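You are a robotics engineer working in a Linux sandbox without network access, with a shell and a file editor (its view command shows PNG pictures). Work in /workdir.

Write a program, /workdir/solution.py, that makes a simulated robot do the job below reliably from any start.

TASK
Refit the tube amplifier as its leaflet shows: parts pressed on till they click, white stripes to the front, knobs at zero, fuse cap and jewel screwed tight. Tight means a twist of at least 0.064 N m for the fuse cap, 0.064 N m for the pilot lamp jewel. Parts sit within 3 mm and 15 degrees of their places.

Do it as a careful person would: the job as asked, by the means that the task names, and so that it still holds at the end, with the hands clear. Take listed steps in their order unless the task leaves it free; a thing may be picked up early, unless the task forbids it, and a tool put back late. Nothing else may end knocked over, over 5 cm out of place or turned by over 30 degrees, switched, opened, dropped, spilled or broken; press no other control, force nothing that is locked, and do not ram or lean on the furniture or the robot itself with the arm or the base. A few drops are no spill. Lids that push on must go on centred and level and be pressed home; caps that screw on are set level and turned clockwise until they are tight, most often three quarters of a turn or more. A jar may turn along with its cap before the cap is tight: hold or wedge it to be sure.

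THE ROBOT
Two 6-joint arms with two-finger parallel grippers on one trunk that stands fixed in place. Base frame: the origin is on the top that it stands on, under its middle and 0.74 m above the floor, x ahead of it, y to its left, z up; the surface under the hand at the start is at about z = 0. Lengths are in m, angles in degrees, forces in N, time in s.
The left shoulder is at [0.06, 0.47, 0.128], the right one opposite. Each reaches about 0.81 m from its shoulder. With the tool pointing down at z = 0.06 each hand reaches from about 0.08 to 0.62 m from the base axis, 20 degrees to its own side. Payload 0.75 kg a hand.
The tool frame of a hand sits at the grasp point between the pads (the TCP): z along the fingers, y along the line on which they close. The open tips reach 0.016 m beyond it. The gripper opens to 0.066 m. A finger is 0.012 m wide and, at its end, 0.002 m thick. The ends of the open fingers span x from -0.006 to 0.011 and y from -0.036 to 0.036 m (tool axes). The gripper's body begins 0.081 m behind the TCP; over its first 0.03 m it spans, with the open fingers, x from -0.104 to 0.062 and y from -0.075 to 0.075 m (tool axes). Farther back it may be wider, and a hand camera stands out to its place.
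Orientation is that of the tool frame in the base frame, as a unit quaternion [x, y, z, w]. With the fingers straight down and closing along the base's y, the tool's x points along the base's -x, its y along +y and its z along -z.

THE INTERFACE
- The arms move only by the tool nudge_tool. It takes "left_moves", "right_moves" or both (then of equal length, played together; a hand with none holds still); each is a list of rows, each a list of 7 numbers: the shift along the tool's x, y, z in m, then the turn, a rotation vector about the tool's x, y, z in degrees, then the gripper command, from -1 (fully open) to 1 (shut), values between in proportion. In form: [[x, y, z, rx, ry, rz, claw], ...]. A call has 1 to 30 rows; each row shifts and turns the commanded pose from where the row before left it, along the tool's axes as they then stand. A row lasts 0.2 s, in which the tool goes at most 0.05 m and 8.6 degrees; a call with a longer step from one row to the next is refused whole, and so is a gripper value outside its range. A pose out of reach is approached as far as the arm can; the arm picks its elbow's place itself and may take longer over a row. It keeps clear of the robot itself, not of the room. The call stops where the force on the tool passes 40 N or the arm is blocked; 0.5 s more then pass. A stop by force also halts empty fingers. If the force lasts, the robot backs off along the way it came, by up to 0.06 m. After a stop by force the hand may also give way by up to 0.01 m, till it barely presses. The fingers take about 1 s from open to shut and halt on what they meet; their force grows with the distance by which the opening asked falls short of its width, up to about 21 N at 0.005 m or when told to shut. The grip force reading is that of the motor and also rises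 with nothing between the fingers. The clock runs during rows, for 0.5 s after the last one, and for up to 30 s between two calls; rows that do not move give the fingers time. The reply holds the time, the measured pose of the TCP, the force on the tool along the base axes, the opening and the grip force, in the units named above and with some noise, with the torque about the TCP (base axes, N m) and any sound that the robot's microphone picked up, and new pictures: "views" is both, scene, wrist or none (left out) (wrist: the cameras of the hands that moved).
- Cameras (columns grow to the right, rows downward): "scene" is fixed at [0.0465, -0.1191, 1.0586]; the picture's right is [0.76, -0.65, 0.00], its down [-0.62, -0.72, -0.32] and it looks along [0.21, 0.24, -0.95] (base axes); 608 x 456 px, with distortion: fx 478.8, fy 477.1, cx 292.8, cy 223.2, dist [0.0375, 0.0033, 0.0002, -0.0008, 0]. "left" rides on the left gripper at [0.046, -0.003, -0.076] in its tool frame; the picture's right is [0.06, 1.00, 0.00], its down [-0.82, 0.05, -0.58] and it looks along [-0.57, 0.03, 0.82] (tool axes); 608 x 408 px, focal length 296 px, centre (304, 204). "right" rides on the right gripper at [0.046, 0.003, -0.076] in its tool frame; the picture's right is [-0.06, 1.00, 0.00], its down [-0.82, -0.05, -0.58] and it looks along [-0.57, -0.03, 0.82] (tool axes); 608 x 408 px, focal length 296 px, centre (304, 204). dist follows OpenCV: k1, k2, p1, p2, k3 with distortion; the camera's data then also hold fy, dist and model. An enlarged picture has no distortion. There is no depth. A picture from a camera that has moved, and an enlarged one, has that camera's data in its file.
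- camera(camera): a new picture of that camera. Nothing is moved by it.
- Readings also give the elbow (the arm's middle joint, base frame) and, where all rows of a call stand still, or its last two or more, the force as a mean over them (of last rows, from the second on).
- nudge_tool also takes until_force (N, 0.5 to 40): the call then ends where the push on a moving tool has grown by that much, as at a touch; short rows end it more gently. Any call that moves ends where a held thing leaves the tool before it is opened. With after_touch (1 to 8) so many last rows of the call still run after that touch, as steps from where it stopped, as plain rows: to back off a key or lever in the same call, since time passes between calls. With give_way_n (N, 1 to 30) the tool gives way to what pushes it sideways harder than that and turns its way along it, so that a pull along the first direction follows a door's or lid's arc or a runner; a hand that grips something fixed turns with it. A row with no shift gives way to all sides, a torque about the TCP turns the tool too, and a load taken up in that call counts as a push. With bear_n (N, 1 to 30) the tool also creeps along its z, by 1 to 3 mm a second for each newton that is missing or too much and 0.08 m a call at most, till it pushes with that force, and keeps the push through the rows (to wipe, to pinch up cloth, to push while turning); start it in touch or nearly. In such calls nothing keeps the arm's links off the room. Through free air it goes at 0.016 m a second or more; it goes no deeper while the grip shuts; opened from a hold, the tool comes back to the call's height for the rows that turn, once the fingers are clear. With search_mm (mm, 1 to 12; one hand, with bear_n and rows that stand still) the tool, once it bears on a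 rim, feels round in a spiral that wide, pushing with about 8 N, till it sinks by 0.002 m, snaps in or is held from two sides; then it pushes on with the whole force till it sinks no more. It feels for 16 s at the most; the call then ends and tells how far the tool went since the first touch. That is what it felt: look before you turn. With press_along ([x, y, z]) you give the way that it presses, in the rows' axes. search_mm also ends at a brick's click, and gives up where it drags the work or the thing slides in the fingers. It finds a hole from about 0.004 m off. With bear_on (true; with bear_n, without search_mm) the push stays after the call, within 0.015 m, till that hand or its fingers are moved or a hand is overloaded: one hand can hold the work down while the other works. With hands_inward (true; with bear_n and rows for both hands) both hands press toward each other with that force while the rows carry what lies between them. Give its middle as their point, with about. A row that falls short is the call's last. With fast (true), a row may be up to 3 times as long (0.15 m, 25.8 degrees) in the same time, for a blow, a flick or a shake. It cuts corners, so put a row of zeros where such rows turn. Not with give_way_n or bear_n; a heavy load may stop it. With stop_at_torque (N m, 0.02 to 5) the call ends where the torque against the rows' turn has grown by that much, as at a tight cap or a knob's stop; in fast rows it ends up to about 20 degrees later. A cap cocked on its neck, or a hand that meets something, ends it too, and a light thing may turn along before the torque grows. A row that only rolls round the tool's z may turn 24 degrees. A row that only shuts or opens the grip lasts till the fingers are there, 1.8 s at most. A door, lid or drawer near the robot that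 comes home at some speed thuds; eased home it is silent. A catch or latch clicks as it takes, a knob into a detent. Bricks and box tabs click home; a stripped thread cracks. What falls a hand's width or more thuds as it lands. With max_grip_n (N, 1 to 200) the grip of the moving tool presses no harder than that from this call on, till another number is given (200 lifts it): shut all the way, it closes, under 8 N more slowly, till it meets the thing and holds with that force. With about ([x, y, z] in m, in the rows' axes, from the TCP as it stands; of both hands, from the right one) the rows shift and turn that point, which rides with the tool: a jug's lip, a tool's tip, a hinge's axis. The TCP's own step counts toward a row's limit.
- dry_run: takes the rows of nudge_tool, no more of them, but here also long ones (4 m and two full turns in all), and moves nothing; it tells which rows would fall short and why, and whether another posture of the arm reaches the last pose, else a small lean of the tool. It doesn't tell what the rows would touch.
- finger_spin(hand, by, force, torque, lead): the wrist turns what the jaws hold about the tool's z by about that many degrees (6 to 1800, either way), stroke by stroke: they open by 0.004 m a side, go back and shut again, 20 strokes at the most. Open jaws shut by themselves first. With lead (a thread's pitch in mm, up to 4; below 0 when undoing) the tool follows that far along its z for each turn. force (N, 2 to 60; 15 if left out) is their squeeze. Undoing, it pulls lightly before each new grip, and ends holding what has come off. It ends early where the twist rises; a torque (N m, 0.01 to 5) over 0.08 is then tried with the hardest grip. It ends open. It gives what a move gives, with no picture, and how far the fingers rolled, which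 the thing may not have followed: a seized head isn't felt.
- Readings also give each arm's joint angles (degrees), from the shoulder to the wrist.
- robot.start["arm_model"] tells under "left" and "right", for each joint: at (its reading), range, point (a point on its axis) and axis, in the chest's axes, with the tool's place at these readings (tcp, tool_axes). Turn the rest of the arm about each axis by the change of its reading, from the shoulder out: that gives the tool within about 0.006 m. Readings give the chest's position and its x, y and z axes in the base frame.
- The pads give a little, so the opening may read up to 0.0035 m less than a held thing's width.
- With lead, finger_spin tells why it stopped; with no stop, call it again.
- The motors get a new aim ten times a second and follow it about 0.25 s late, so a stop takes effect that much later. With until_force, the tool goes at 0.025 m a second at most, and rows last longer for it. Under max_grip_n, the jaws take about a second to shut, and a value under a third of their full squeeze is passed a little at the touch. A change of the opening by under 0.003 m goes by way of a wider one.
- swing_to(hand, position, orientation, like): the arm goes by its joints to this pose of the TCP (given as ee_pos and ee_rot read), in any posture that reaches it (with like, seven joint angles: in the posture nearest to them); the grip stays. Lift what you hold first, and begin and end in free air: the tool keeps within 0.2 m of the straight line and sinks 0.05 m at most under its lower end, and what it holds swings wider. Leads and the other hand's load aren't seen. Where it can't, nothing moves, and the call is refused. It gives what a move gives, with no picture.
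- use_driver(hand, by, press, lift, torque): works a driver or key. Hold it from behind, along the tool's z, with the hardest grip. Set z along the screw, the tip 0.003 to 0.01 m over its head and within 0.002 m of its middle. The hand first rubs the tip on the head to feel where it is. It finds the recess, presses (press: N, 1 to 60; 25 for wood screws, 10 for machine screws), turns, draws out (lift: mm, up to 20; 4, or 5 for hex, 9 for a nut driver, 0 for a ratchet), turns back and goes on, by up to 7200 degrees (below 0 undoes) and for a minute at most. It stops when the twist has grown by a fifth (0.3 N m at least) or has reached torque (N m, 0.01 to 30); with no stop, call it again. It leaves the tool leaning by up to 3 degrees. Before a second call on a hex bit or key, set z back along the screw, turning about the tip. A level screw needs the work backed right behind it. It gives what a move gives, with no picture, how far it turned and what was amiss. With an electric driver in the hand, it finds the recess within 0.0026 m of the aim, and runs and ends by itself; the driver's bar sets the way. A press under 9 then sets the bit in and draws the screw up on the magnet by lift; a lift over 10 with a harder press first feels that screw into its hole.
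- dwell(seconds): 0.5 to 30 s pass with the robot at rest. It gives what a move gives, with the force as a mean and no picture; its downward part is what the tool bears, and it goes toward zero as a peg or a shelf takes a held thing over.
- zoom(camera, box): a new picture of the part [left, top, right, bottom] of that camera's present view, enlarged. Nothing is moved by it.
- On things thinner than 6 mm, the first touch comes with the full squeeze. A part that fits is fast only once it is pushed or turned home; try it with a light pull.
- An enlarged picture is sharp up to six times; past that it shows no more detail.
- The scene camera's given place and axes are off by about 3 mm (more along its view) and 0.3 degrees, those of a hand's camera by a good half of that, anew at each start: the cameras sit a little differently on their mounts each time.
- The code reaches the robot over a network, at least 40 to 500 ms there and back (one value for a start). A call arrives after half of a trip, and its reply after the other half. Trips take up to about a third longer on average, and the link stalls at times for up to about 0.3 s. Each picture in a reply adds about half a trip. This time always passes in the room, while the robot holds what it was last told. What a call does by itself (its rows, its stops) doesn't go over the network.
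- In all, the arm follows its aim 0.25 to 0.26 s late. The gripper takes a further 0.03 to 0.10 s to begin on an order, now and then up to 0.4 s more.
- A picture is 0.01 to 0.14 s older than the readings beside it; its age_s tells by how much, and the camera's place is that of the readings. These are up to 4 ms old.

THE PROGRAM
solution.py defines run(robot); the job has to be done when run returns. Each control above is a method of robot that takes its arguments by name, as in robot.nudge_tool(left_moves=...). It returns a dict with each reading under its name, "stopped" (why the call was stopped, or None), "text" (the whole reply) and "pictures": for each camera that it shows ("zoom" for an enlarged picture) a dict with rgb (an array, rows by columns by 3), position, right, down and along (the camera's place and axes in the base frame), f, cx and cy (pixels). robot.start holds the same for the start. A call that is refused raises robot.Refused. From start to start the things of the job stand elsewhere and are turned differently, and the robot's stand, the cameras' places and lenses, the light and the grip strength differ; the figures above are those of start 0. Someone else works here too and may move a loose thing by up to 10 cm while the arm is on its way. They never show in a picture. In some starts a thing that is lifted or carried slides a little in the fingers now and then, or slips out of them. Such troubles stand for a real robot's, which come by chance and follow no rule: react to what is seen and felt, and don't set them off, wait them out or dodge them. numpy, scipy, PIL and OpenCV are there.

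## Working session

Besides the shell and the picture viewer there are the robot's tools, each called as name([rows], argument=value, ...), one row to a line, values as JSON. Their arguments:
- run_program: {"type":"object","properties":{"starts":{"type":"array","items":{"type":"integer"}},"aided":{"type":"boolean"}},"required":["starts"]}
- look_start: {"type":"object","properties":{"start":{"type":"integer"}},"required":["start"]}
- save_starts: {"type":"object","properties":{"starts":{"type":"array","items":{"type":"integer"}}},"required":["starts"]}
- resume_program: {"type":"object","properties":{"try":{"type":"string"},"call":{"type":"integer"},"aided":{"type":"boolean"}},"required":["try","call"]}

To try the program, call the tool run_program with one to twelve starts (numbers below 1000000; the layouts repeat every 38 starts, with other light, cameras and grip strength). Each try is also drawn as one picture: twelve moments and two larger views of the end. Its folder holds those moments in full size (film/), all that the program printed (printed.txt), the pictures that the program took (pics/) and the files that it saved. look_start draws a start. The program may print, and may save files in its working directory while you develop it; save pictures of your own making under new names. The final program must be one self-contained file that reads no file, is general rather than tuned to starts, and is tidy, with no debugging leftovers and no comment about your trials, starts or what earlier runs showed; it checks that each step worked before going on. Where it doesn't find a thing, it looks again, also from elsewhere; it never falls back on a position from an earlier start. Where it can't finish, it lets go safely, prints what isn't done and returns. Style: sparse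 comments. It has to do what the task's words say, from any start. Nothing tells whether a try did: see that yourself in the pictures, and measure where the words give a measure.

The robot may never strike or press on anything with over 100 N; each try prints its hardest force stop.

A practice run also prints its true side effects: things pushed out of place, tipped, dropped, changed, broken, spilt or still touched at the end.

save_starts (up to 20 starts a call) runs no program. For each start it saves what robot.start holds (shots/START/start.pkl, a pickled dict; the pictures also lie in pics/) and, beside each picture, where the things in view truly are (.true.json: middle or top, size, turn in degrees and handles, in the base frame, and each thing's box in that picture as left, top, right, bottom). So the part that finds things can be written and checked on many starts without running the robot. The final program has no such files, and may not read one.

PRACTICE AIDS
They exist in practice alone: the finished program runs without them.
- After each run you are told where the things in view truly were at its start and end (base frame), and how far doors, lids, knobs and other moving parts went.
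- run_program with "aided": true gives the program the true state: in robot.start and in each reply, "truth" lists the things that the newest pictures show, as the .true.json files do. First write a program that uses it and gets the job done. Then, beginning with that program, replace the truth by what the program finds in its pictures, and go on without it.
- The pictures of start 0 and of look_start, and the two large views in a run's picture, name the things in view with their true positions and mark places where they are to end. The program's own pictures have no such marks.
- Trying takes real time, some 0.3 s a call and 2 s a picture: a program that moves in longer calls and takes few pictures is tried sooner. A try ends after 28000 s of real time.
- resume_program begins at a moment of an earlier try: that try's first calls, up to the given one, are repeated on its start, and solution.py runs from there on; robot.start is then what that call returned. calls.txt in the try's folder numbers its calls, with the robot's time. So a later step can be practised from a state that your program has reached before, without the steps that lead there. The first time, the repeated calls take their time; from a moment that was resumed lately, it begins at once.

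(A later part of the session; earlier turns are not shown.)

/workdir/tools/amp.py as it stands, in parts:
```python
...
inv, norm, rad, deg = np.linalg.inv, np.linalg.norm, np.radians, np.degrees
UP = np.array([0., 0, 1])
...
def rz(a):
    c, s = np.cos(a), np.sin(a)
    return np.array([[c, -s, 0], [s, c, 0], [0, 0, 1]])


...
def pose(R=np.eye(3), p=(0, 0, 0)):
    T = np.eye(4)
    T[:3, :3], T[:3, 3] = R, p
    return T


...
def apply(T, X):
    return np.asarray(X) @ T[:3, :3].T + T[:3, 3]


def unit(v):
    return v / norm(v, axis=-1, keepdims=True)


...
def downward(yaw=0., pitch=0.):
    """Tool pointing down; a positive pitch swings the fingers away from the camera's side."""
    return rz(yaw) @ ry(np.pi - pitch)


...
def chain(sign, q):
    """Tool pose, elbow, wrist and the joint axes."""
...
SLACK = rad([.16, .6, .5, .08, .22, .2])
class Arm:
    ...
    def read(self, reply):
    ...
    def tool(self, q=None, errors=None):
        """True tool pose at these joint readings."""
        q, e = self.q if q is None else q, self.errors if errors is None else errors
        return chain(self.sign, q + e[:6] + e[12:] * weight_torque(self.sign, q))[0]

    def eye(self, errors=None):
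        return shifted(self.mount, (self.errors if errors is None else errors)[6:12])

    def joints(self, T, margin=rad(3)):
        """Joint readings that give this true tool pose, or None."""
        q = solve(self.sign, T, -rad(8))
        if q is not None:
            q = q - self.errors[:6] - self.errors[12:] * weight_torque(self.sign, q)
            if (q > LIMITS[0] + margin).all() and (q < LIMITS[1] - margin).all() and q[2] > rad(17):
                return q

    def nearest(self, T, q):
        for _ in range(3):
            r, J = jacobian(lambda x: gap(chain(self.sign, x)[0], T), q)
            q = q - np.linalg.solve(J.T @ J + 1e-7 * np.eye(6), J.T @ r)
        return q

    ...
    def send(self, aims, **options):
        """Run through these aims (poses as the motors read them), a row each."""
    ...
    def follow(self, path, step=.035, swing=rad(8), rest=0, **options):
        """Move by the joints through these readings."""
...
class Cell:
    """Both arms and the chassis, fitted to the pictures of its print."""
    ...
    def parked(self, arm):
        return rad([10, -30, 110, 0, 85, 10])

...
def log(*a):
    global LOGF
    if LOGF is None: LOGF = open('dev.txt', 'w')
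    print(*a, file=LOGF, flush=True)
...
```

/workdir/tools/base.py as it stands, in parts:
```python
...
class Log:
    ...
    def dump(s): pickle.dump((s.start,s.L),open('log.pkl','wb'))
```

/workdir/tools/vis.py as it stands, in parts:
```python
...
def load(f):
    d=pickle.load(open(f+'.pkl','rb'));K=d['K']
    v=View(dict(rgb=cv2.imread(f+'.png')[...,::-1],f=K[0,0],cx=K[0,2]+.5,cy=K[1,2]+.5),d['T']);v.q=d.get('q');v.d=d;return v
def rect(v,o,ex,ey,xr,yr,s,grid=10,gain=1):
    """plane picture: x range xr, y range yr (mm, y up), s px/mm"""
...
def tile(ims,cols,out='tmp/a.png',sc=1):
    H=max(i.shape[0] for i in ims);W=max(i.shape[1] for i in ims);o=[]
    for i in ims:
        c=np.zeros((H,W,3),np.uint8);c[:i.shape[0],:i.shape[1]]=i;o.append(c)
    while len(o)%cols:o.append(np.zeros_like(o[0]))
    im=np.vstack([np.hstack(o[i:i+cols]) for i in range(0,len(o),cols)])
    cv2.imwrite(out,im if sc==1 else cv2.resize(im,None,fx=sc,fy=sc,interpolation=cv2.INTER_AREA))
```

```bash
cd /workdir && cat src/d_cell.py src/z_dev.py tmp/e.py tools/vis.py tools/grid.py
```

```text
class Cell:
    """Both arms and the chassis, fitted to the pictures of its print."""

    def __init__(self, robot):
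        self.robot, self.print = robot, Print()
        self.arms = [Arm(robot, 'left'), Arm(robot, 'right')]
        self.chassis, self.sightings = None, []

    def sight(self, arm, view, rough=False):
        guesses = self.print.search(view) if self.chassis is None else [self.chassis]
        if rough and self.chassis is not None:
            guesses = guesses + self.print.search(view)
        for C in guesses:
            found = self.print.locate(view, inv(C) @ view.T, rough)
            if found:
                T, cov, _ = found
                whiten = np.linalg.cholesky(inv(4 * cov + np.diag(np.repeat([.001, .0003], 3) ** 2))).T
                self.sightings.append((arm, view.q, T, whiten))
                if self.chassis is None:
                    C = view.T @ inv(T)
                    self.chassis = pose(rz(np.arctan2(C[1, 0], C[0, 0])), [*C[:2, 3], DECK])
                return T

    def calibrate(self):
        spread = np.r_[1, 1, 1, SPREAD, SPREAD]
        C = self.chassis
        x = np.r_[C[:2, 3], np.arctan2(C[1, 0], C[0, 0]), self.arms[0].errors, self.arms[1].errors]
        n = len(SPREAD)
        for _ in range(3):
            A, b = np.diag(spread ** -2), x / spread ** 2
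            for arm, q, T, whiten in self.sightings:
                k = np.r_[0:3, 3 + n * self.arms.index(arm) + np.arange(n)]
                r, J = jacobian(lambda y: whiten @ gap(
                    inv(pose(rz(y[2]), [*y[:2], DECK])) @ arm.tool(q, y[3:]) @ arm.eye(y[3:]), T), x[k])
                w = 1 / (1 + r @ r / 25) if _ else 1
                A[np.ix_(k, k)] += w * J.T @ J
                b[k] += w * J.T @ r
            x = x - np.linalg.solve(A, b)
        self.chassis = pose(rz(x[2]), [*x[:2], DECK])
        self.arms[0].errors, self.arms[1].errors = x[3:3 + n], x[3 + n:]
        self.cov = inv(A)

    def parked(self, arm):
        return rad([10, -30, 110, 0, 85, 10])

    def learn(self):
        for arm in self.arms:
            arm.follow([self.parked(arm)])
        for arm in self.arms:
            s = -arm.sign
            for i, (yaw, pitch, dist, slant, x, y) in enumerate([(0, 10, .3, 25, 0, 0), (-60, 20, .24, 25, 0, .04), (-100, -5, .24, 20, -.03, .06),
                                                   (-50, -20, .22, 5, -.03, .06), (20, 25, .24, 40, -.02, .04), (-30, 45, .26, 60, -.02, .02),
                                                   (-70, 5, .19, 15, -.04, .09), (10, -5, .19, 10, -.05, .09)]):
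                C = pose(p=[.35, .03, DECK]) if self.chassis is None else self.chassis
                target = apply(C, [x, s * y, 0])
                R = downward(rad(yaw * s), rad(pitch))
                eye = target - dist * rz(rad(yaw * s)) @ [np.sin(rad(slant)), 0, -np.cos(rad(slant))]
                p = eye - R @ arm.mount[:3, 3]
                p[2] = max(p[2], .17)
                for k in range(30):
                    q = arm.joints(pose(R, p))
                    if q is not None:
                        break
                    p[:2] += .01 * unit(shoulder(arm.sign)[:2] - p[:2])
                else:
                    continue
                arm.follow([q], rest=4)
                T = self.sight(arm, arm.look(), True)
                if T is not None:
                    self.calibrate()
            arm.follow([self.parked(arm)])


import pickle, sys, os, time
np.set_printoptions(precision=2, suppress=True, linewidth=200)
LOGF = None
def log(*a):
    global LOGF
    if LOGF is None: LOGF = open('dev.txt', 'w')
    print(*a, file=LOGF, flush=True)
def keep(name, view, **k):
    cv2.imwrite(name + '.png', view.rgb[..., ::-1].astype(np.uint8))
    pickle.dump(dict(K=view.K, T=view.T, q=view.q, **k), open(name + '.pkl', 'wb'))
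def save_cell(c, name='cell.pkl'):
    pickle.dump((c.chassis, [(a.errors, a.mount, a.aim, a.claw) for a in c.arms], [(c.arms.index(s[0]),) + s[1:] for s in c.sightings]), open(name, 'wb'))
def aimat(arm,target,yaw,pitch,dist,slant):
    R=downward(rad(yaw),rad(pitch));eye=target-dist*rz(rad(yaw))@[np.sin(rad(slant)),0,-np.cos(rad(slant))]
    return pose(R,eye-R@arm.mount[:3,3])
def ball(arm,p,r):
    c=apply(inv(arm.tool()@arm.eye()),p);return c+r*np.r_[np.eye(3),-np.eye(3)]
def load_cell(c,f):
    c.chassis,A,S=pickle.load(open(f,'rb'))
    for a,x in zip(c.arms,A): a.errors,a.mount=x[:2]
    c.sightings=[(c.arms[s[0]],)+s[1:] for s in S]
def run(robot):
    c=Cell(robot);load_cell(c,'/workdir/runs/008_start15/cell.pkl');L,R=c.arms
    for a in c.arms:a.follow([c.parked(a)])
    def shot(arm,tag,p,r,yaw,pitch=35,dist=.2,slant=62):
        T=aimat(arm,np.array(p),yaw,pitch,dist,slant);q=arm.joints(T);log(tag,T[:3,3],q)
        if q is None: return
        h=c.parked(arm);h[0]=q[0]
        arm.follow([h,q],rest=5);keep(tag,arm.zoom(ball(arm,p,r)),p=p);arm.follow([h])
    shot(L,'pow',[.457,.383,.06],.055,-10,35,.22,58)
    shot(L,'rec',[.457,.277,.06],.05,-35,35,.22,50)
    shot(L,'pre',[.349,.383,.045],.035,0,35,.2,55)
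    shot(L,'fuse',[.295,.277,.025],.018,-25,35,.18,58)
    shot(L,'cap',[.137,.345,.04],.045,-70,20,.24,45)
    shot(L,'cap2',[.2,.337,.04],.045,-150,35,.2,55)
    shot(L,'bulb',[.174,.106,.014],.018,-80,35,.17,58)
    L.follow([c.parked(L)])
    shot(R,'shield',[.489,-.135,.032],.038,30,35,.2,58)
    shot(R,'knob',[.137,-.058,.01],.014,85,35,.17,58)
    shot(R,'fcap',[.317,-.174,.014],.018,10,35,.17,55)
    shot(R,'jew',[.43,-.16,.014],.06,20,20,.22,45)
import sys; sys.path.insert(0,'/workdir/tools')
from amp import *
def load(f):
    d=pickle.load(open(f+'.pkl','rb'));K=d['K']
    v=View(dict(rgb=cv2.imread(f+'.png')[...,::-1],f=K[0,0],cx=K[0,2]+.5,cy=K[1,2]+.5),d['T']);v.q=d.get('q');v.d=d;return v
def rect(v,o,ex,ey,xr,yr,s,grid=10,gain=1):
    """plane picture: x range xr, y range yr (mm, y up), s px/mm"""
    o,ex,ey=map(lambda a:np.array(a,float),(o,ex,ey))
    xs=np.arange(xr[0],xr[1],1/s);ys=np.arange(yr[1],yr[0],-1/s)
    X=o+(xs[None,:,None]*ex+ys[:,None,None]*ey)/1000;U=v.project(X).astype(np.float32)
    im=cv2.remap(v.rgb,U[...,0],U[...,1],cv2.INTER_LINEAR);im=np.clip(255*(im/255).clip(0)**gain,0,255).astype(np.uint8)[...,::-1].copy();ov=im.copy()
    for x in range(int(np.ceil(xr[0]/grid)*grid),int(xr[1]),grid):
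        cv2.line(ov,(round((x-xr[0])*s),0),(round((x-xr[0])*s),len(im)),(0,255,0) if x else (0,0,255))
    for y in range(int(np.ceil(yr[0]/grid)*grid),int(yr[1]),grid):
        cv2.line(ov,(0,round((yr[1]-y)*s)),(im.shape[1],round((yr[1]-y)*s)),(0,255,0) if y else (0,0,255))
    im=cv2.addWeighted(im,.7,ov,.3,0)
    for x in range(int(np.ceil(xr[0]/grid)*grid),int(xr[1]),grid*2): cv2.putText(im,str(x),(round((x-xr[0])*s)+1,len(im)-4),0,.38,(0,255,255))
    for y in range(int(np.ceil(yr[0]/grid)*grid),int(yr[1]),grid): cv2.putText(im,str(y),(0,round((yr[1]-y)*s)-1),0,.38,(0,255,255))
    return im
def tile(ims,cols,out='tmp/a.png',sc=1):
    H=max(i.shape[0] for i in ims);W=max(i.shape[1] for i in ims);o=[]
    for i in ims:
        c=np.zeros((H,W,3),np.uint8);c[:i.shape[0],:i.shape[1]]=i;o.append(c)
    while len(o)%cols:o.append(np.zeros_like(o[0]))
    im=np.vstack([np.hstack(o[i:i+cols]) for i in range(0,len(o),cols)])
    cv2.imwrite(out,im if sc==1 else cv2.resize(im,None,fx=sc,fy=sc,interpolation=cv2.INTER_AREA))
import cv2,numpy as np,sys
# grid.py out cols flip scale files...
out,cols,flip,sc=sys.argv[1],int(sys.argv[2]),int(sys.argv[3]),float(sys.argv[4])
ims=[cv2.imread(f) for f in sys.argv[5:]]
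H=max(i.shape[0] for i in ims);W=max(i.shape[1] for i in ims)
o=[]
for f,i in zip(sys.argv[5:],ims):
    if flip: i=i[::-1,::-1]
    c=np.zeros((H,W,3),np.uint8);c[:i.shape[0],:i.shape[1]]=i
    if sc!=1: c=cv2.resize(c,None,fx=sc,fy=sc,interpolation=cv2.INTER_AREA if sc<1 else cv2.INTER_CUBIC)
    cv2.putText(c,f.split('/')[-1][:-4],(3,14),0,0.5,(0,255,255),1);o.append(c)
while len(o)%cols:o.append(np.zeros_like(o[0]))
cv2.imwrite(out,np.vstack([np.hstack(o[i:i+cols]) for i in range(0,len(o),cols)]))
```

```bash
cd /workdir && R=runs/009_start15 && python tools/grid.py tmp/a.png 3 1 1 $R/pow.png $R/rec.png $R/pre.png $R/fuse.png $R/cap.png $R/cap2.png && python tools/grid.py tmp/b.png 2 1 1 $R/bulb.png $R/shield.png $R/fcap.png $R/jew.png
```

```text
(no output)
```

View /workdir/tmp/a.png

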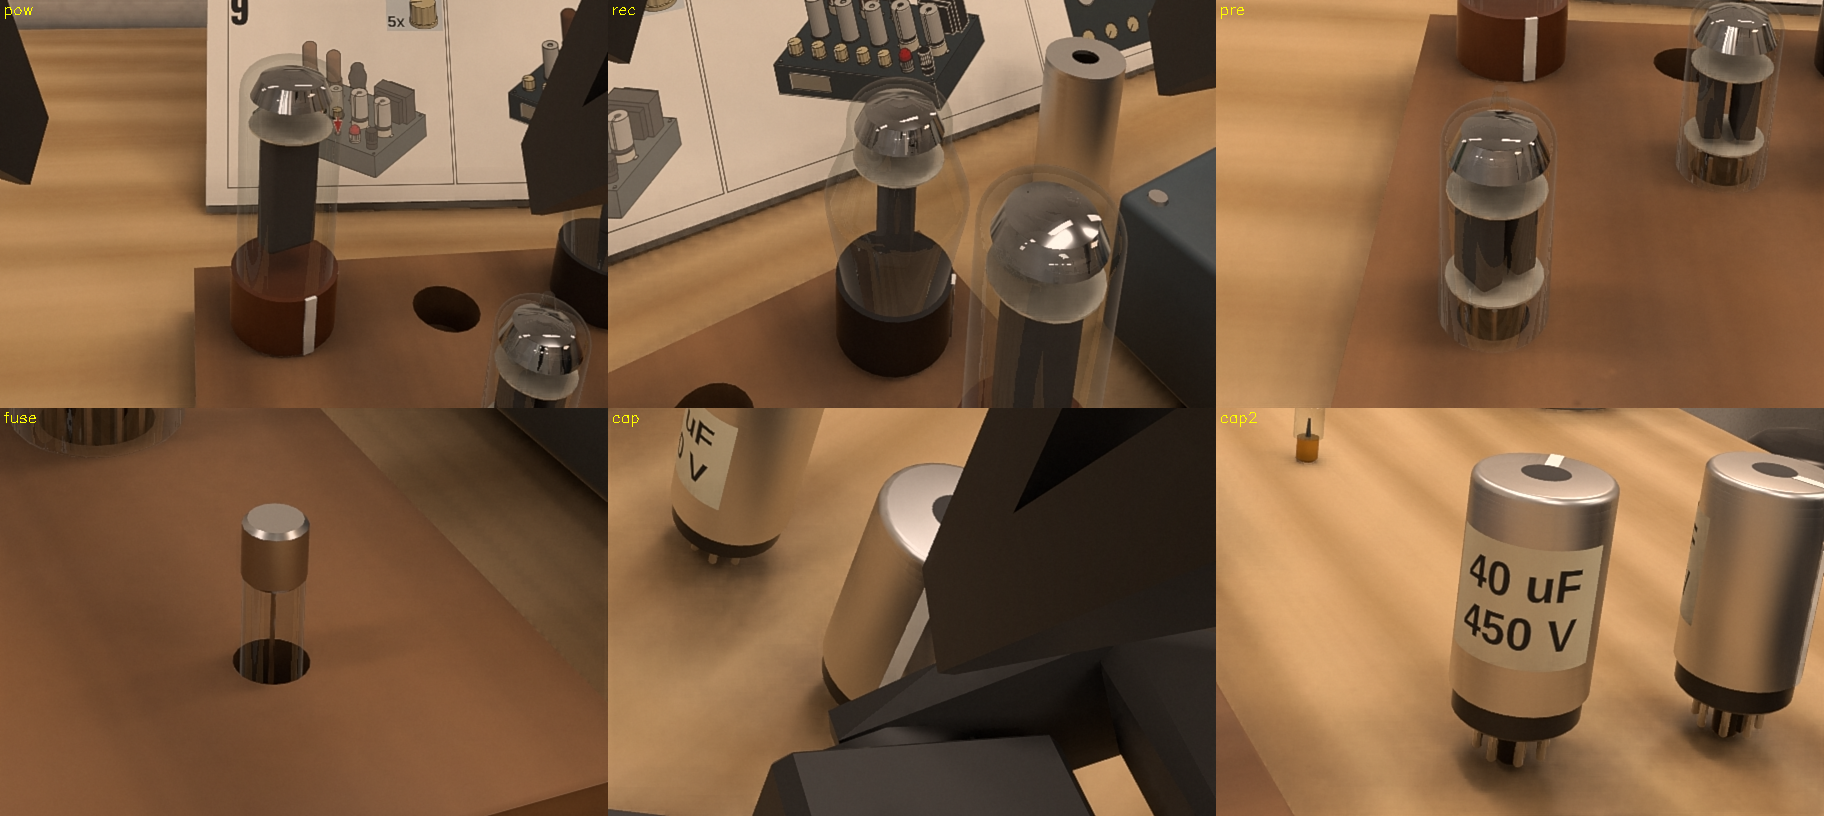

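View /workdir/tmp/b.png

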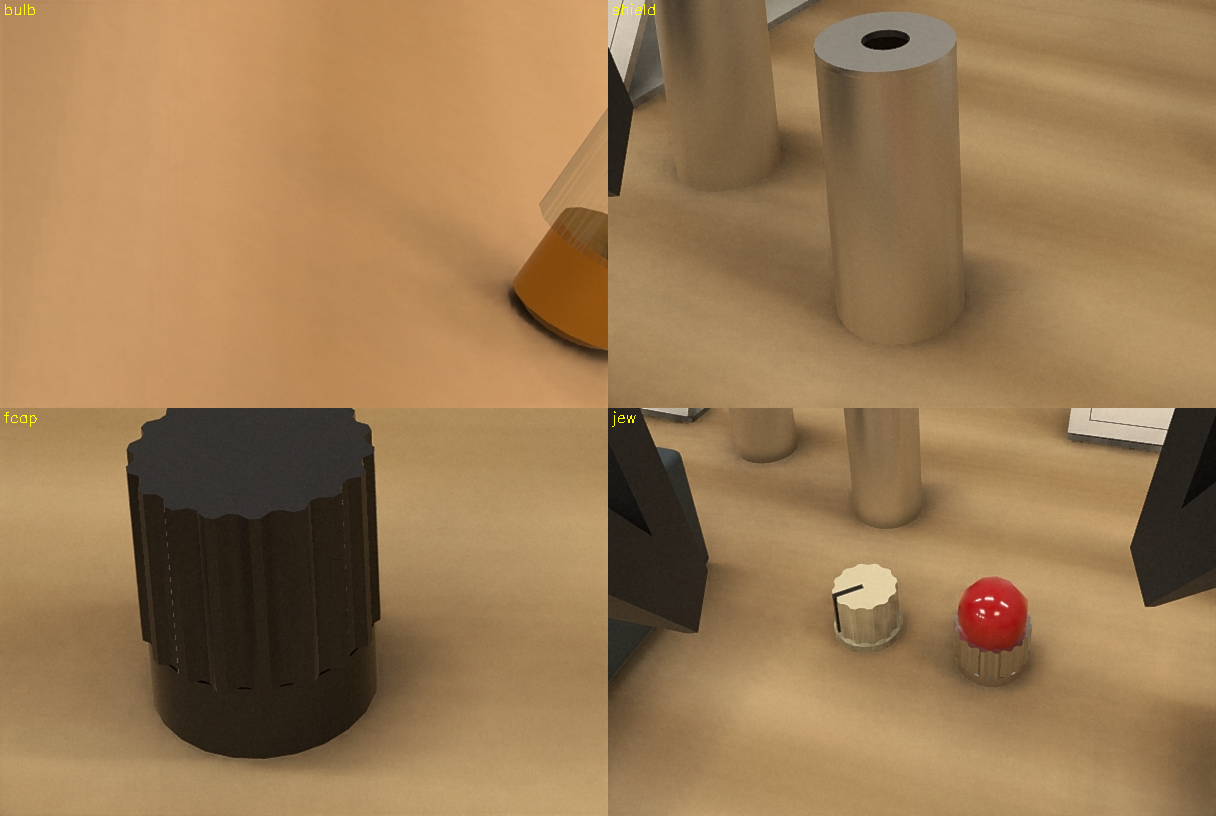

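View /workdir/start0/pics/000_scene.png

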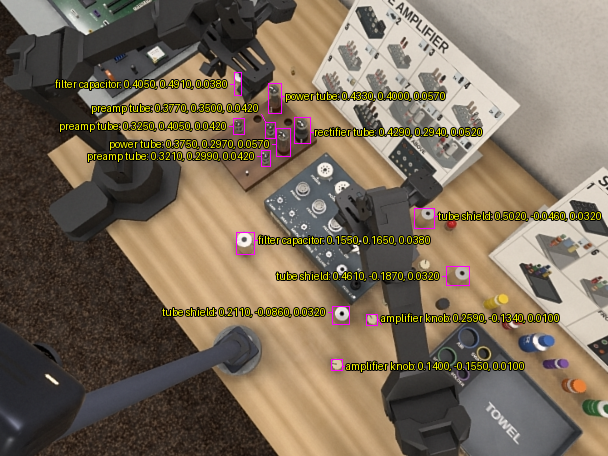

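```bash
cd /workdir && cat src/[a-d]*.py src/z_dev.py > tools/amp.py && python - <<'E'
import json,glob
d=json.load(open(glob.glob('shots/15/pics/*scene*.true.json')[0]))
for t in (d if isinstance(d,list) else d['things'] if 'things' in d else d): print(t)
E
cat > tmp/m.py <<'E'
import sys; sys.path.insert(0,'tools')
from vis import *
ims=[]
for n,r,h,s in [('pow',25,115,7),('rec',25,115,7),('pre',18,80,10),('cap2',25,85,9),('shield',20,70,11)]:
    v=load('runs/009_start15/'+n);p=np.array(v.d['p']);p[2]=0
    d=p-v.T[:3,3];d[2]=0;d=unit(d);ex=np.cross(d,UP)
    ims.append(rect(v,p,ex,UP,(-r,r),(-8,h),s,5,.7))
tile(ims,5)
E
python tmp/m.py
```

```text
{'name': 'cartridge fuse', 'centre': [0.295, 0.277, 0.02], 'size': [0.006, 0.006, 0.032], 'yaw': 90.0, 'tilt': 0, 'foot_top_z': [0.004, 0.036]}
{'name': 'power tube', 'centre': [0.457, 0.383, 0.057], 'size': [0.032, 0.032, 0.101], 'yaw': -70.0, 'tilt': 0, 'foot_top_z': [0.006, 0.107], 'box': [324, 80, 340, 115]}
{'name': 'power tube', 'centre': [0.403, 0.277, 0.057], 'size': [0.032, 0.032, 0.101], 'yaw': -125.0, 'tilt': 0, 'foot_top_z': [0.006, 0.107], 'box': [326, 126, 343, 161]}
{'name': 'rectifier tube', 'centre': [0.457, 0.277, 0.052], 'size': [0.038, 0.038, 0.092], 'yaw': -40.0, 'tilt': 0, 'foot_top_z': [0.006, 0.098], 'box': [348, 119, 366, 151]}
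{'name': 'filter capacitor', 'centre': [0.2, 0.337, 0.038], 'size': [0.035, 0.035, 0.076], 'yaw': -40.0, 'tilt': 0, 'foot_top_z': [0.0, 0.076], 'box': [223, 149, 243, 179]}
{'name': 'filter capacitor', 'centre': [0.137, 0.345, 0.038], 'size': [0.035, 0.035, 0.076], 'yaw': -157.0, 'tilt': 0, 'foot_top_z': [0.0, 0.076], 'box': [193, 158, 213, 188]}
{'name': 'preamp tube', 'centre': [0.403, 0.33, 0.042], 'size': [0.022, 0.022, 0.057], 'yaw': -90.0, 'tilt': 0, 'foot_top_z': [0.013, 0.07], 'box': [316, 121, 327, 140]}
{'name': 'tube shield', 'centre': [0.489, -0.135, 0.032], 'size': [0.029, 0.028, 0.063], 'yaw': -67.0, 'tilt': 0, 'foot_top_z': [0.0, 0.063], 'box': [472, 283, 497, 310]}
{'name': 'preamp tube', 'centre': [0.349, 0.383, 0.042], 'size': [0.022, 0.022, 0.057], 'yaw': -50.0, 'tilt': 0, 'foot_top_z': [0.013, 0.07], 'box': [283, 112, 293, 132]}
{'name': 'tube shield', 'centre': [0.485, 0.179, 0.032], 'size': [0.029, 0.028, 0.063], 'yaw': -162.0, 'tilt': 0, 'foot_top_z': [0.0, 0.063], 'box': [383, 156, 401, 185]}
{'name': 'preamp tube', 'centre': [0.349, 0.277, 0.042], 'size': [0.022, 0.022, 0.057], 'yaw': -10.0, 'tilt': 0, 'foot_top_z': [0.013, 0.07], 'box': [306, 149, 317, 168]}
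{'name': 'tube shield', 'centre': [0.518, -0.063, 0.032], 'size': [0.029, 0.028, 0.063], 'yaw': -58.0, 'tilt': 0, 'foot_top_z': [0.0, 0.063], 'box': [462, 245, 487, 272]}
{'name': 'amplifier knob', 'centre': [0.137, -0.058, 0.01], 'size': [0.021, 0.021, 0.019], 'yaw': -145.0, 'tilt': 0, 'foot_top_z': [0.0, 0.019], 'box': [289, 343, 302, 358]}
{'name': 'amplifier knob', 'centre': [0.239, -0.114, 0.01], 'size': [0.021, 0.021, 0.019], 'yaw': -75.0, 'tilt': 0, 'foot_top_z': [0.0, 0.019], 'box': [353, 344, 366, 359]}
{'name': 'amplifier knob', 'centre': [0.29, -0.117, 0.01], 'size': [0.021, 0.021, 0.019], 'yaw': -92.0, 'tilt': 0, 'foot_top_z': [0.0, 0.019], 'box': [379, 333, 392, 348]}
{'name': 'amplifier knob', 'centre': [0.211, -0.186, 0.01], 'size': [0.021, 0.021, 0.019], 'yaw': -119.0, 'tilt': 0, 'foot_top_z': [0.0, 0.019], 'box': [360, 387, 374, 403]}
```

View /workdir/tmp/a.png

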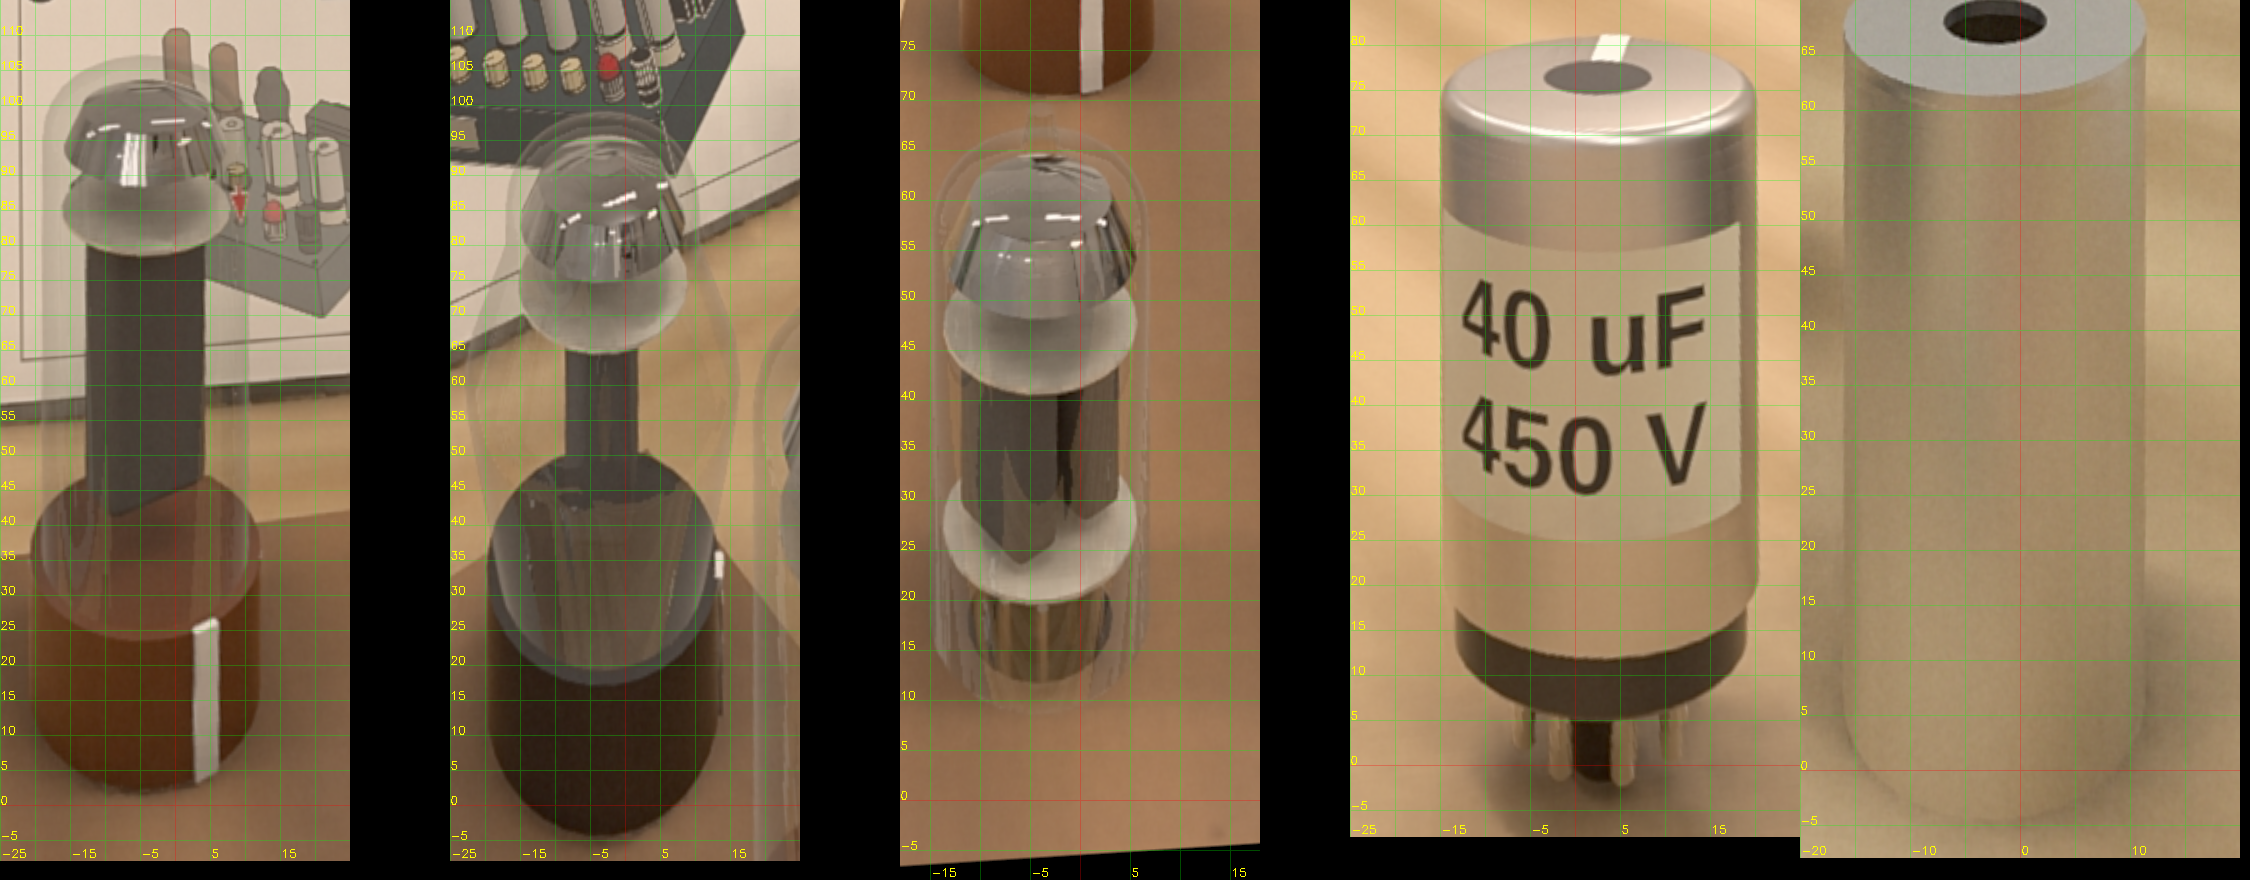

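```bash
cd /workdir && cat > tmp/common.py <<'E'
def aimat(arm,target,yaw,pitch,dist,slant):
    R=downward(rad(yaw),rad(pitch));eye=target-dist*rz(rad(yaw))@[np.sin(rad(slant)),0,-np.cos(rad(slant))]
    return pose(R,eye-R@arm.mount[:3,3])
def ball(arm,p,r):
    c=apply(inv(arm.tool()@arm.eye()),p);return c+r*np.r_[np.eye(3),-np.eye(3)]
def load_cell(c,f,resume=False):
    c.chassis,A,S=pickle.load(open(f,'rb'))
    for a,x in zip(c.arms,A):
        a.errors,a.mount=x[:2]
        if resume: a.aim,a.claw=x[2:4]
    c.sightings=[(c.arms[s[0]],)+s[1:] for s in S]
E
cat > tmp/e.py <<'E'
def run(robot):
    c=Cell(robot);load_cell(c,'/workdir/runs/008_start15/cell.pkl');L,R=c.arms
    for a in c.arms:a.follow([c.parked(a)])
    rng=np.random.default_rng(0);D=[]
    for a,p,yaw in [(L,[.36,.17,.2],-40),(R,[.3,-.15,.12],40)]:
        T=pose(downward(rad(yaw)),p);q0=a.joints(T);a.follow([q0],rest=4)
        # staircase on each joint
        aim=a.nearest(a.aim,a.q)
        for sgn in (1,-1,1):
            for i in range(14):
                aim=aim+sgn*SLACK*.3
                a.send([chain(a.sign,aim)[0]]*2);D.append((a.sign,aim.copy(),a.q.copy(),a.reply['t']))
                log(a.side,deg(aim-q0),deg(a.q-q0),deg(aim-a.q))
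            for i in range(2):
                a.read(robot.dwell(seconds=2));log('dwell',deg(a.q-q0))
        a.follow([c.parked(a)])
    pickle.dump(D,open('d.pkl','wb'))
E
cat > tools/mk.sh <<'E'
#!/bin/sh
cd /workdir; cat src/[a-y]*.py src/z_dev.py tmp/common.py > tools/amp.py; cat tools/amp.py ${1:-tmp/e.py} > solution.py; python -c "import ast;ast.parse(open('solution.py').read())"
E
chmod +x tools/mk.sh; tools/mk.sh
```

```text
(no output)
```

run_program(starts=[15])

```text
start 15: the program ran to its end; ended at 125 s after 102 calls; force stops 0; side effects: none; picture: runs/010_start15/film.png
truly, at the start (base frame, m): cartridge fuse middle [0.295, 0.277, 0.02], turned 90.0 degrees; power tube middle [0.457, 0.383, 0.057], turned -70.0 degrees; power tube middle [0.403, 0.277, 0.057], turned -125.0 degrees; rectifier tube middle [0.457, 0.277, 0.052], turned -40.0 degrees; filter capacitor middle [0.2, 0.337, 0.038], turned -40.0 degrees; filter capacitor middle [0.137, 0.345, 0.038], turned -157.0 degrees; preamp tube middle [0.403, 0.33, 0.042], turned -90.0 degrees; tube shield middle [0.489, -0.135, 0.032], turned -67.0 degrees; preamp tube middle [0.349, 0.383, 0.042], turned -50.0 degrees; tube shield middle [0.485, 0.179, 0.032], turned -162.0 degrees; preamp tube middle [0.349, 0.277, 0.042], turned -10.0 degrees; tube shield middle [0.518, -0.063, 0.032], turned -58.0 degrees; amplifier knob middle [0.137, -0.058, 0.01], turned -145.0 degrees; amplifier knob middle [0.239, -0.114, 0.01], turned -75.0 degrees; amplifier knob middle [0.29, -0.117, 0.01], turned -92.0 degrees; amplifier knob middle [0.211, -0.186, 0.01], turned -119.0 degrees
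truly, at the end (base frame, m): cartridge fuse middle [0.295, 0.277, 0.02], turned 90.0 degrees; power tube middle [0.457, 0.383, 0.057], turned -70.0 degrees; power tube middle [0.403, 0.277, 0.057], turned -125.0 degrees; rectifier tube middle [0.457, 0.277, 0.052], turned -40.0 degrees; filter capacitor middle [0.2, 0.337, 0.038], turned -40.0 degrees; filter capacitor middle [0.137, 0.345, 0.038], turned -157.0 degrees; preamp tube middle [0.403, 0.33, 0.042], turned -90.0 degrees; tube shield middle [0.489, -0.135, 0.032], turned -67.0 degrees; preamp tube middle [0.349, 0.383, 0.042], turned -50.0 degrees; tube shield middle [0.485, 0.179, 0.032], turned -162.0 degrees; preamp tube middle [0.349, 0.277, 0.042], turned -10.0 degrees; tube shield middle [0.518, -0.063, 0.032], turned -58.0 degrees; amplifier knob middle [0.137, -0.058, 0.01], turned -145.0 degrees; amplifier knob middle [0.239, -0.114, 0.01], turned -75.0 degrees; amplifier knob middle [0.29, -0.117, 0.01], turned -92.0 degrees; amplifier knob middle [0.211, -0.186, 0.01], turned -119.0 degrees
```

```bash
cd /workdir && cut -c1-150 runs/010_start15/dev.txt | head -50
```

```text
left [ 0.05 -0.51  0.15  0.02  0.07  0.06] [ 0.38 -0.68  0.29 -0.72  0.31  0.49] [-0.33  0.17 -0.14  0.75 -0.24 -0.43]
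left [ 0.1  -0.33  0.3   0.05  0.13  0.12] [ 0.39 -0.44  0.28 -0.52  0.28  0.49] [-0.3   0.1   0.02  0.57 -0.15 -0.37]
left [ 0.14 -0.15  0.45  0.07  0.2   0.18] [ 0.39 -0.36  0.31 -0.52  0.18  0.49] [-0.25  0.21  0.14  0.59  0.01 -0.31]
left [0.19 0.03 0.6  0.1  0.26 0.24] [ 0.39  0.12  0.32 -0.5   0.28  0.49] [-0.2  -0.09  0.28  0.59 -0.02 -0.25]
left [0.24 0.21 0.75 0.12 0.33 0.3 ] [ 0.39  0.43  0.33 -0.49  0.47  0.49] [-0.15 -0.22  0.42  0.61 -0.14 -0.19]
left [0.29 0.39 0.9  0.14 0.4  0.36] [ 0.39  0.44  0.75 -0.34  0.33  0.48] [-0.11 -0.05  0.15  0.48  0.06 -0.12]
left [0.34 0.57 1.05 0.17 0.46 0.42] [ 0.4   0.71  0.77 -0.33  0.55  0.48] [-0.06 -0.14  0.28  0.5  -0.09 -0.06]
left [0.38 0.75 1.2  0.19 0.53 0.48] [ 0.39  0.7   1.04 -0.31  0.58  0.48] [-0.01  0.05  0.16  0.51 -0.05 -0.  ]
left [0.43 0.93 1.35 0.22 0.59 0.54] [ 0.39  1.02  1.05 -0.32  0.77  0.48] [ 0.04 -0.1   0.3   0.53 -0.17  0.06]
left [0.48 1.11 1.5  0.24 0.66 0.6 ] [ 0.4   1.13  1.2  -0.29  0.87  0.48] [ 0.08 -0.02  0.3   0.53 -0.21  0.12]
left [0.53 1.29 1.65 0.26 0.73 0.66] [ 0.42  1.1   1.47 -0.3   0.83  0.49] [ 0.11  0.18  0.18  0.57 -0.11  0.17]
left [0.58 1.47 1.8  0.29 0.79 0.72] [ 0.47  1.54  1.45 -0.34  0.99  0.56] [ 0.11 -0.07  0.35  0.63 -0.2   0.16]
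left [0.62 1.65 1.95 0.31 0.86 0.78] [ 0.51  1.91  1.44 -0.3   1.34  0.68] [ 0.12 -0.26  0.51  0.61 -0.48  0.1 ]
left [0.67 1.83 2.1  0.34 0.92 0.84] [ 0.56  1.93  1.45 -0.31  1.26  0.77] [ 0.11 -0.1   0.65  0.65 -0.34  0.07]
dwell [ 0.56  1.91  1.57 -0.31  1.18  0.76]
dwell [ 0.6   1.95  1.6  -0.31  1.2   0.78]
left [0.62 1.65 1.95 0.31 0.86 0.78] [ 0.62  1.94  1.66 -0.3   1.17  0.79] [ 0.   -0.29  0.29  0.62 -0.31 -0.01]
left [0.58 1.47 1.8  0.29 0.79 0.72] [ 0.63  1.94  1.65 -0.3   1.17  0.79] [-0.06 -0.47  0.15  0.59 -0.38 -0.07]
left [0.53 1.29 1.65 0.26 0.73 0.66] [ 0.62  1.95  1.61 -0.28  1.08  0.79] [-0.09 -0.66  0.04  0.55 -0.36 -0.13]
left [0.48 1.11 1.5  0.24 0.66 0.6 ] [ 0.6   1.95  1.49 -0.29  0.96  0.78] [-0.12 -0.84  0.01  0.53 -0.3  -0.18]
left [0.43 0.93 1.35 0.22 0.59 0.54] [ 0.6   1.92  1.34 -0.27  0.96  0.78] [-0.17 -0.99  0.01  0.49 -0.37 -0.24]
left [0.38 0.75 1.2  0.19 0.53 0.48] [ 0.61  1.91  1.14 -0.31  0.97  0.79] [-0.23 -1.16  0.06  0.5  -0.44 -0.31]
left [0.34 0.57 1.05 0.17 0.46 0.42] [ 0.52  1.9   1.04 -0.23  0.74  0.69] [-0.18 -1.33  0.01  0.4  -0.28 -0.27]
left [0.29 0.39 0.9  0.14 0.4  0.36] [ 0.48  1.89  0.6  -0.24  0.91  0.57] [-0.19 -1.5   0.3   0.38 -0.52 -0.21]
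left [0.24 0.21 0.75 0.12 0.33 0.3 ] [ 0.4   1.85  0.57 -0.37  0.91  0.58] [-0.16 -1.64  0.18  0.49 -0.58 -0.28]
left [0.19 0.03 0.6  0.1  0.26 0.24] [ 0.39  1.55  0.53 -0.34  0.66  0.58] [-0.19 -1.52  0.07  0.43 -0.4  -0.34]
left [ 0.14 -0.15  0.45  0.07  0.2   0.18] [ 0.38  1.44  0.51 -0.33  0.56  0.59] [-0.24 -1.59 -0.06  0.41 -0.36 -0.41]
left [ 0.1  -0.33  0.3   0.05  0.13  0.12] [ 0.32  1.12  0.39 -0.34  0.46  0.45] [-0.22 -1.45 -0.09  0.39 -0.33 -0.33]
left [ 0.05 -0.51  0.15  0.02  0.07  0.06] [ 0.26  1.1  -0.13 -0.43  0.66  0.37] [-0.22 -1.61  0.28  0.45 -0.6  -0.31]
left [ 0.   -0.69  0.   -0.    0.    0.  ] [ 0.22  0.59 -0.13 -0.42  0.27  0.36] [-0.22 -1.28  0.13  0.42 -0.27 -0.36]
dwell [ 0.21  0.51 -0.12 -0.43  0.25  0.35]
dwell [ 0.2   0.44 -0.12 -0.45  0.17  0.35]
left [ 0.05 -0.51  0.15  0.02  0.07  0.06] [ 0.2   0.43 -0.15 -0.45  0.24  0.35] [-0.15 -0.95  0.3   0.48 -0.18 -0.29]
left [ 0.1  -0.33  0.3   0.05  0.13  0.12] [ 0.21  0.44 -0.16 -0.4   0.44  0.35] [-0.12 -0.77  0.46  0.45 -0.31 -0.23]
left [ 0.14 -0.15  0.45  0.07  0.2   0.18] [ 0.2   0.44 -0.07 -0.35  0.34  0.35] [-0.06 -0.59  0.52  0.42 -0.14 -0.17]
left [0.19 0.03 0.6  0.1  0.26 0.24] [ 0.19  0.44 -0.03 -0.37  0.47  0.35] [-0.   -0.41  0.63  0.47 -0.2  -0.11]
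left [0.24 0.21 0.75 0.12 0.33 0.3 ] [ 0.21  0.44  0.16 -0.33  0.75  0.35] [ 0.03 -0.23  0.59  0.45 -0.42 -0.05]
left [0.29 0.39 0.9  0.14 0.4  0.36] [ 0.21  0.46  0.31 -0.31  0.68  0.35] [ 0.08 -0.07  0.59  0.45 -0.28  0.01]
left [0.34 0.57 1.05 0.17 0.46 0.42] [ 0.31  0.69  0.44 -0.34  0.58  0.45] [ 0.03 -0.12  0.61  0.51 -0.12 -0.03]
left [0.38 0.75 1.2  0.19 0.53 0.48] [ 0.31  0.81  0.69 -0.32  0.58  0.45] [ 0.07 -0.06  0.51  0.51 -0.06  0.03]
left [0.43 0.93 1.35 0.22 0.59 0.54] [ 0.47  1.02  0.86 -0.34  0.58  0.69] [-0.03 -0.09  0.49  0.55  0.01 -0.15]
left [0.48 1.11 1.5  0.24 0.66 0.6 ] [ 0.52  1.14  0.96 -0.34  0.66  0.65] [-0.04 -0.03  0.54  0.58  0.   -0.05]
left [0.53 1.29 1.65 0.26 0.73 0.66] [ 0.58  1.33  1.26 -0.32  0.77  0.83] [-0.05 -0.04  0.39  0.58 -0.04 -0.17]
left [0.58 1.47 1.8  0.29 0.79 0.72] [ 0.67  1.5   1.33 -0.35  0.85  0.99] [-0.09 -0.03  0.47  0.64 -0.05 -0.27]
left [0.62 1.65 1.95 0.31 0.86 0.78] [ 0.67  1.6   1.39 -0.32  0.85  0.99] [-0.04  0.05  0.56  0.63  0.01 -0.21]
left [0.67 1.83 2.1  0.34 0.92 0.84] [ 0.7   2.11  1.37 -0.32  1.23  0.98] [-0.02 -0.28  0.73  0.65 -0.31 -0.14]
dwell [ 0.7   2.12  1.43 -0.31  1.24  0.98]
dwell [ 0.7   2.15  1.47 -0.31  1.22  0.98]
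right [ 0.05 -0.47  0.15  0.02  0.07  0.06] [-0.05 -0.54  0.65 -0.64  0.04  0.4 ] [ 0.1   0.07 -0.5   0.67  0.03 -0.34]
right [ 0.1  -0.29  0.3   0.05  0.13  0.12] [-0.05 -0.54  0.65 -0.64  0.04  0.4 ] [ 0.15  0.25 -0.35  0.69  0.1  -0.28]
```

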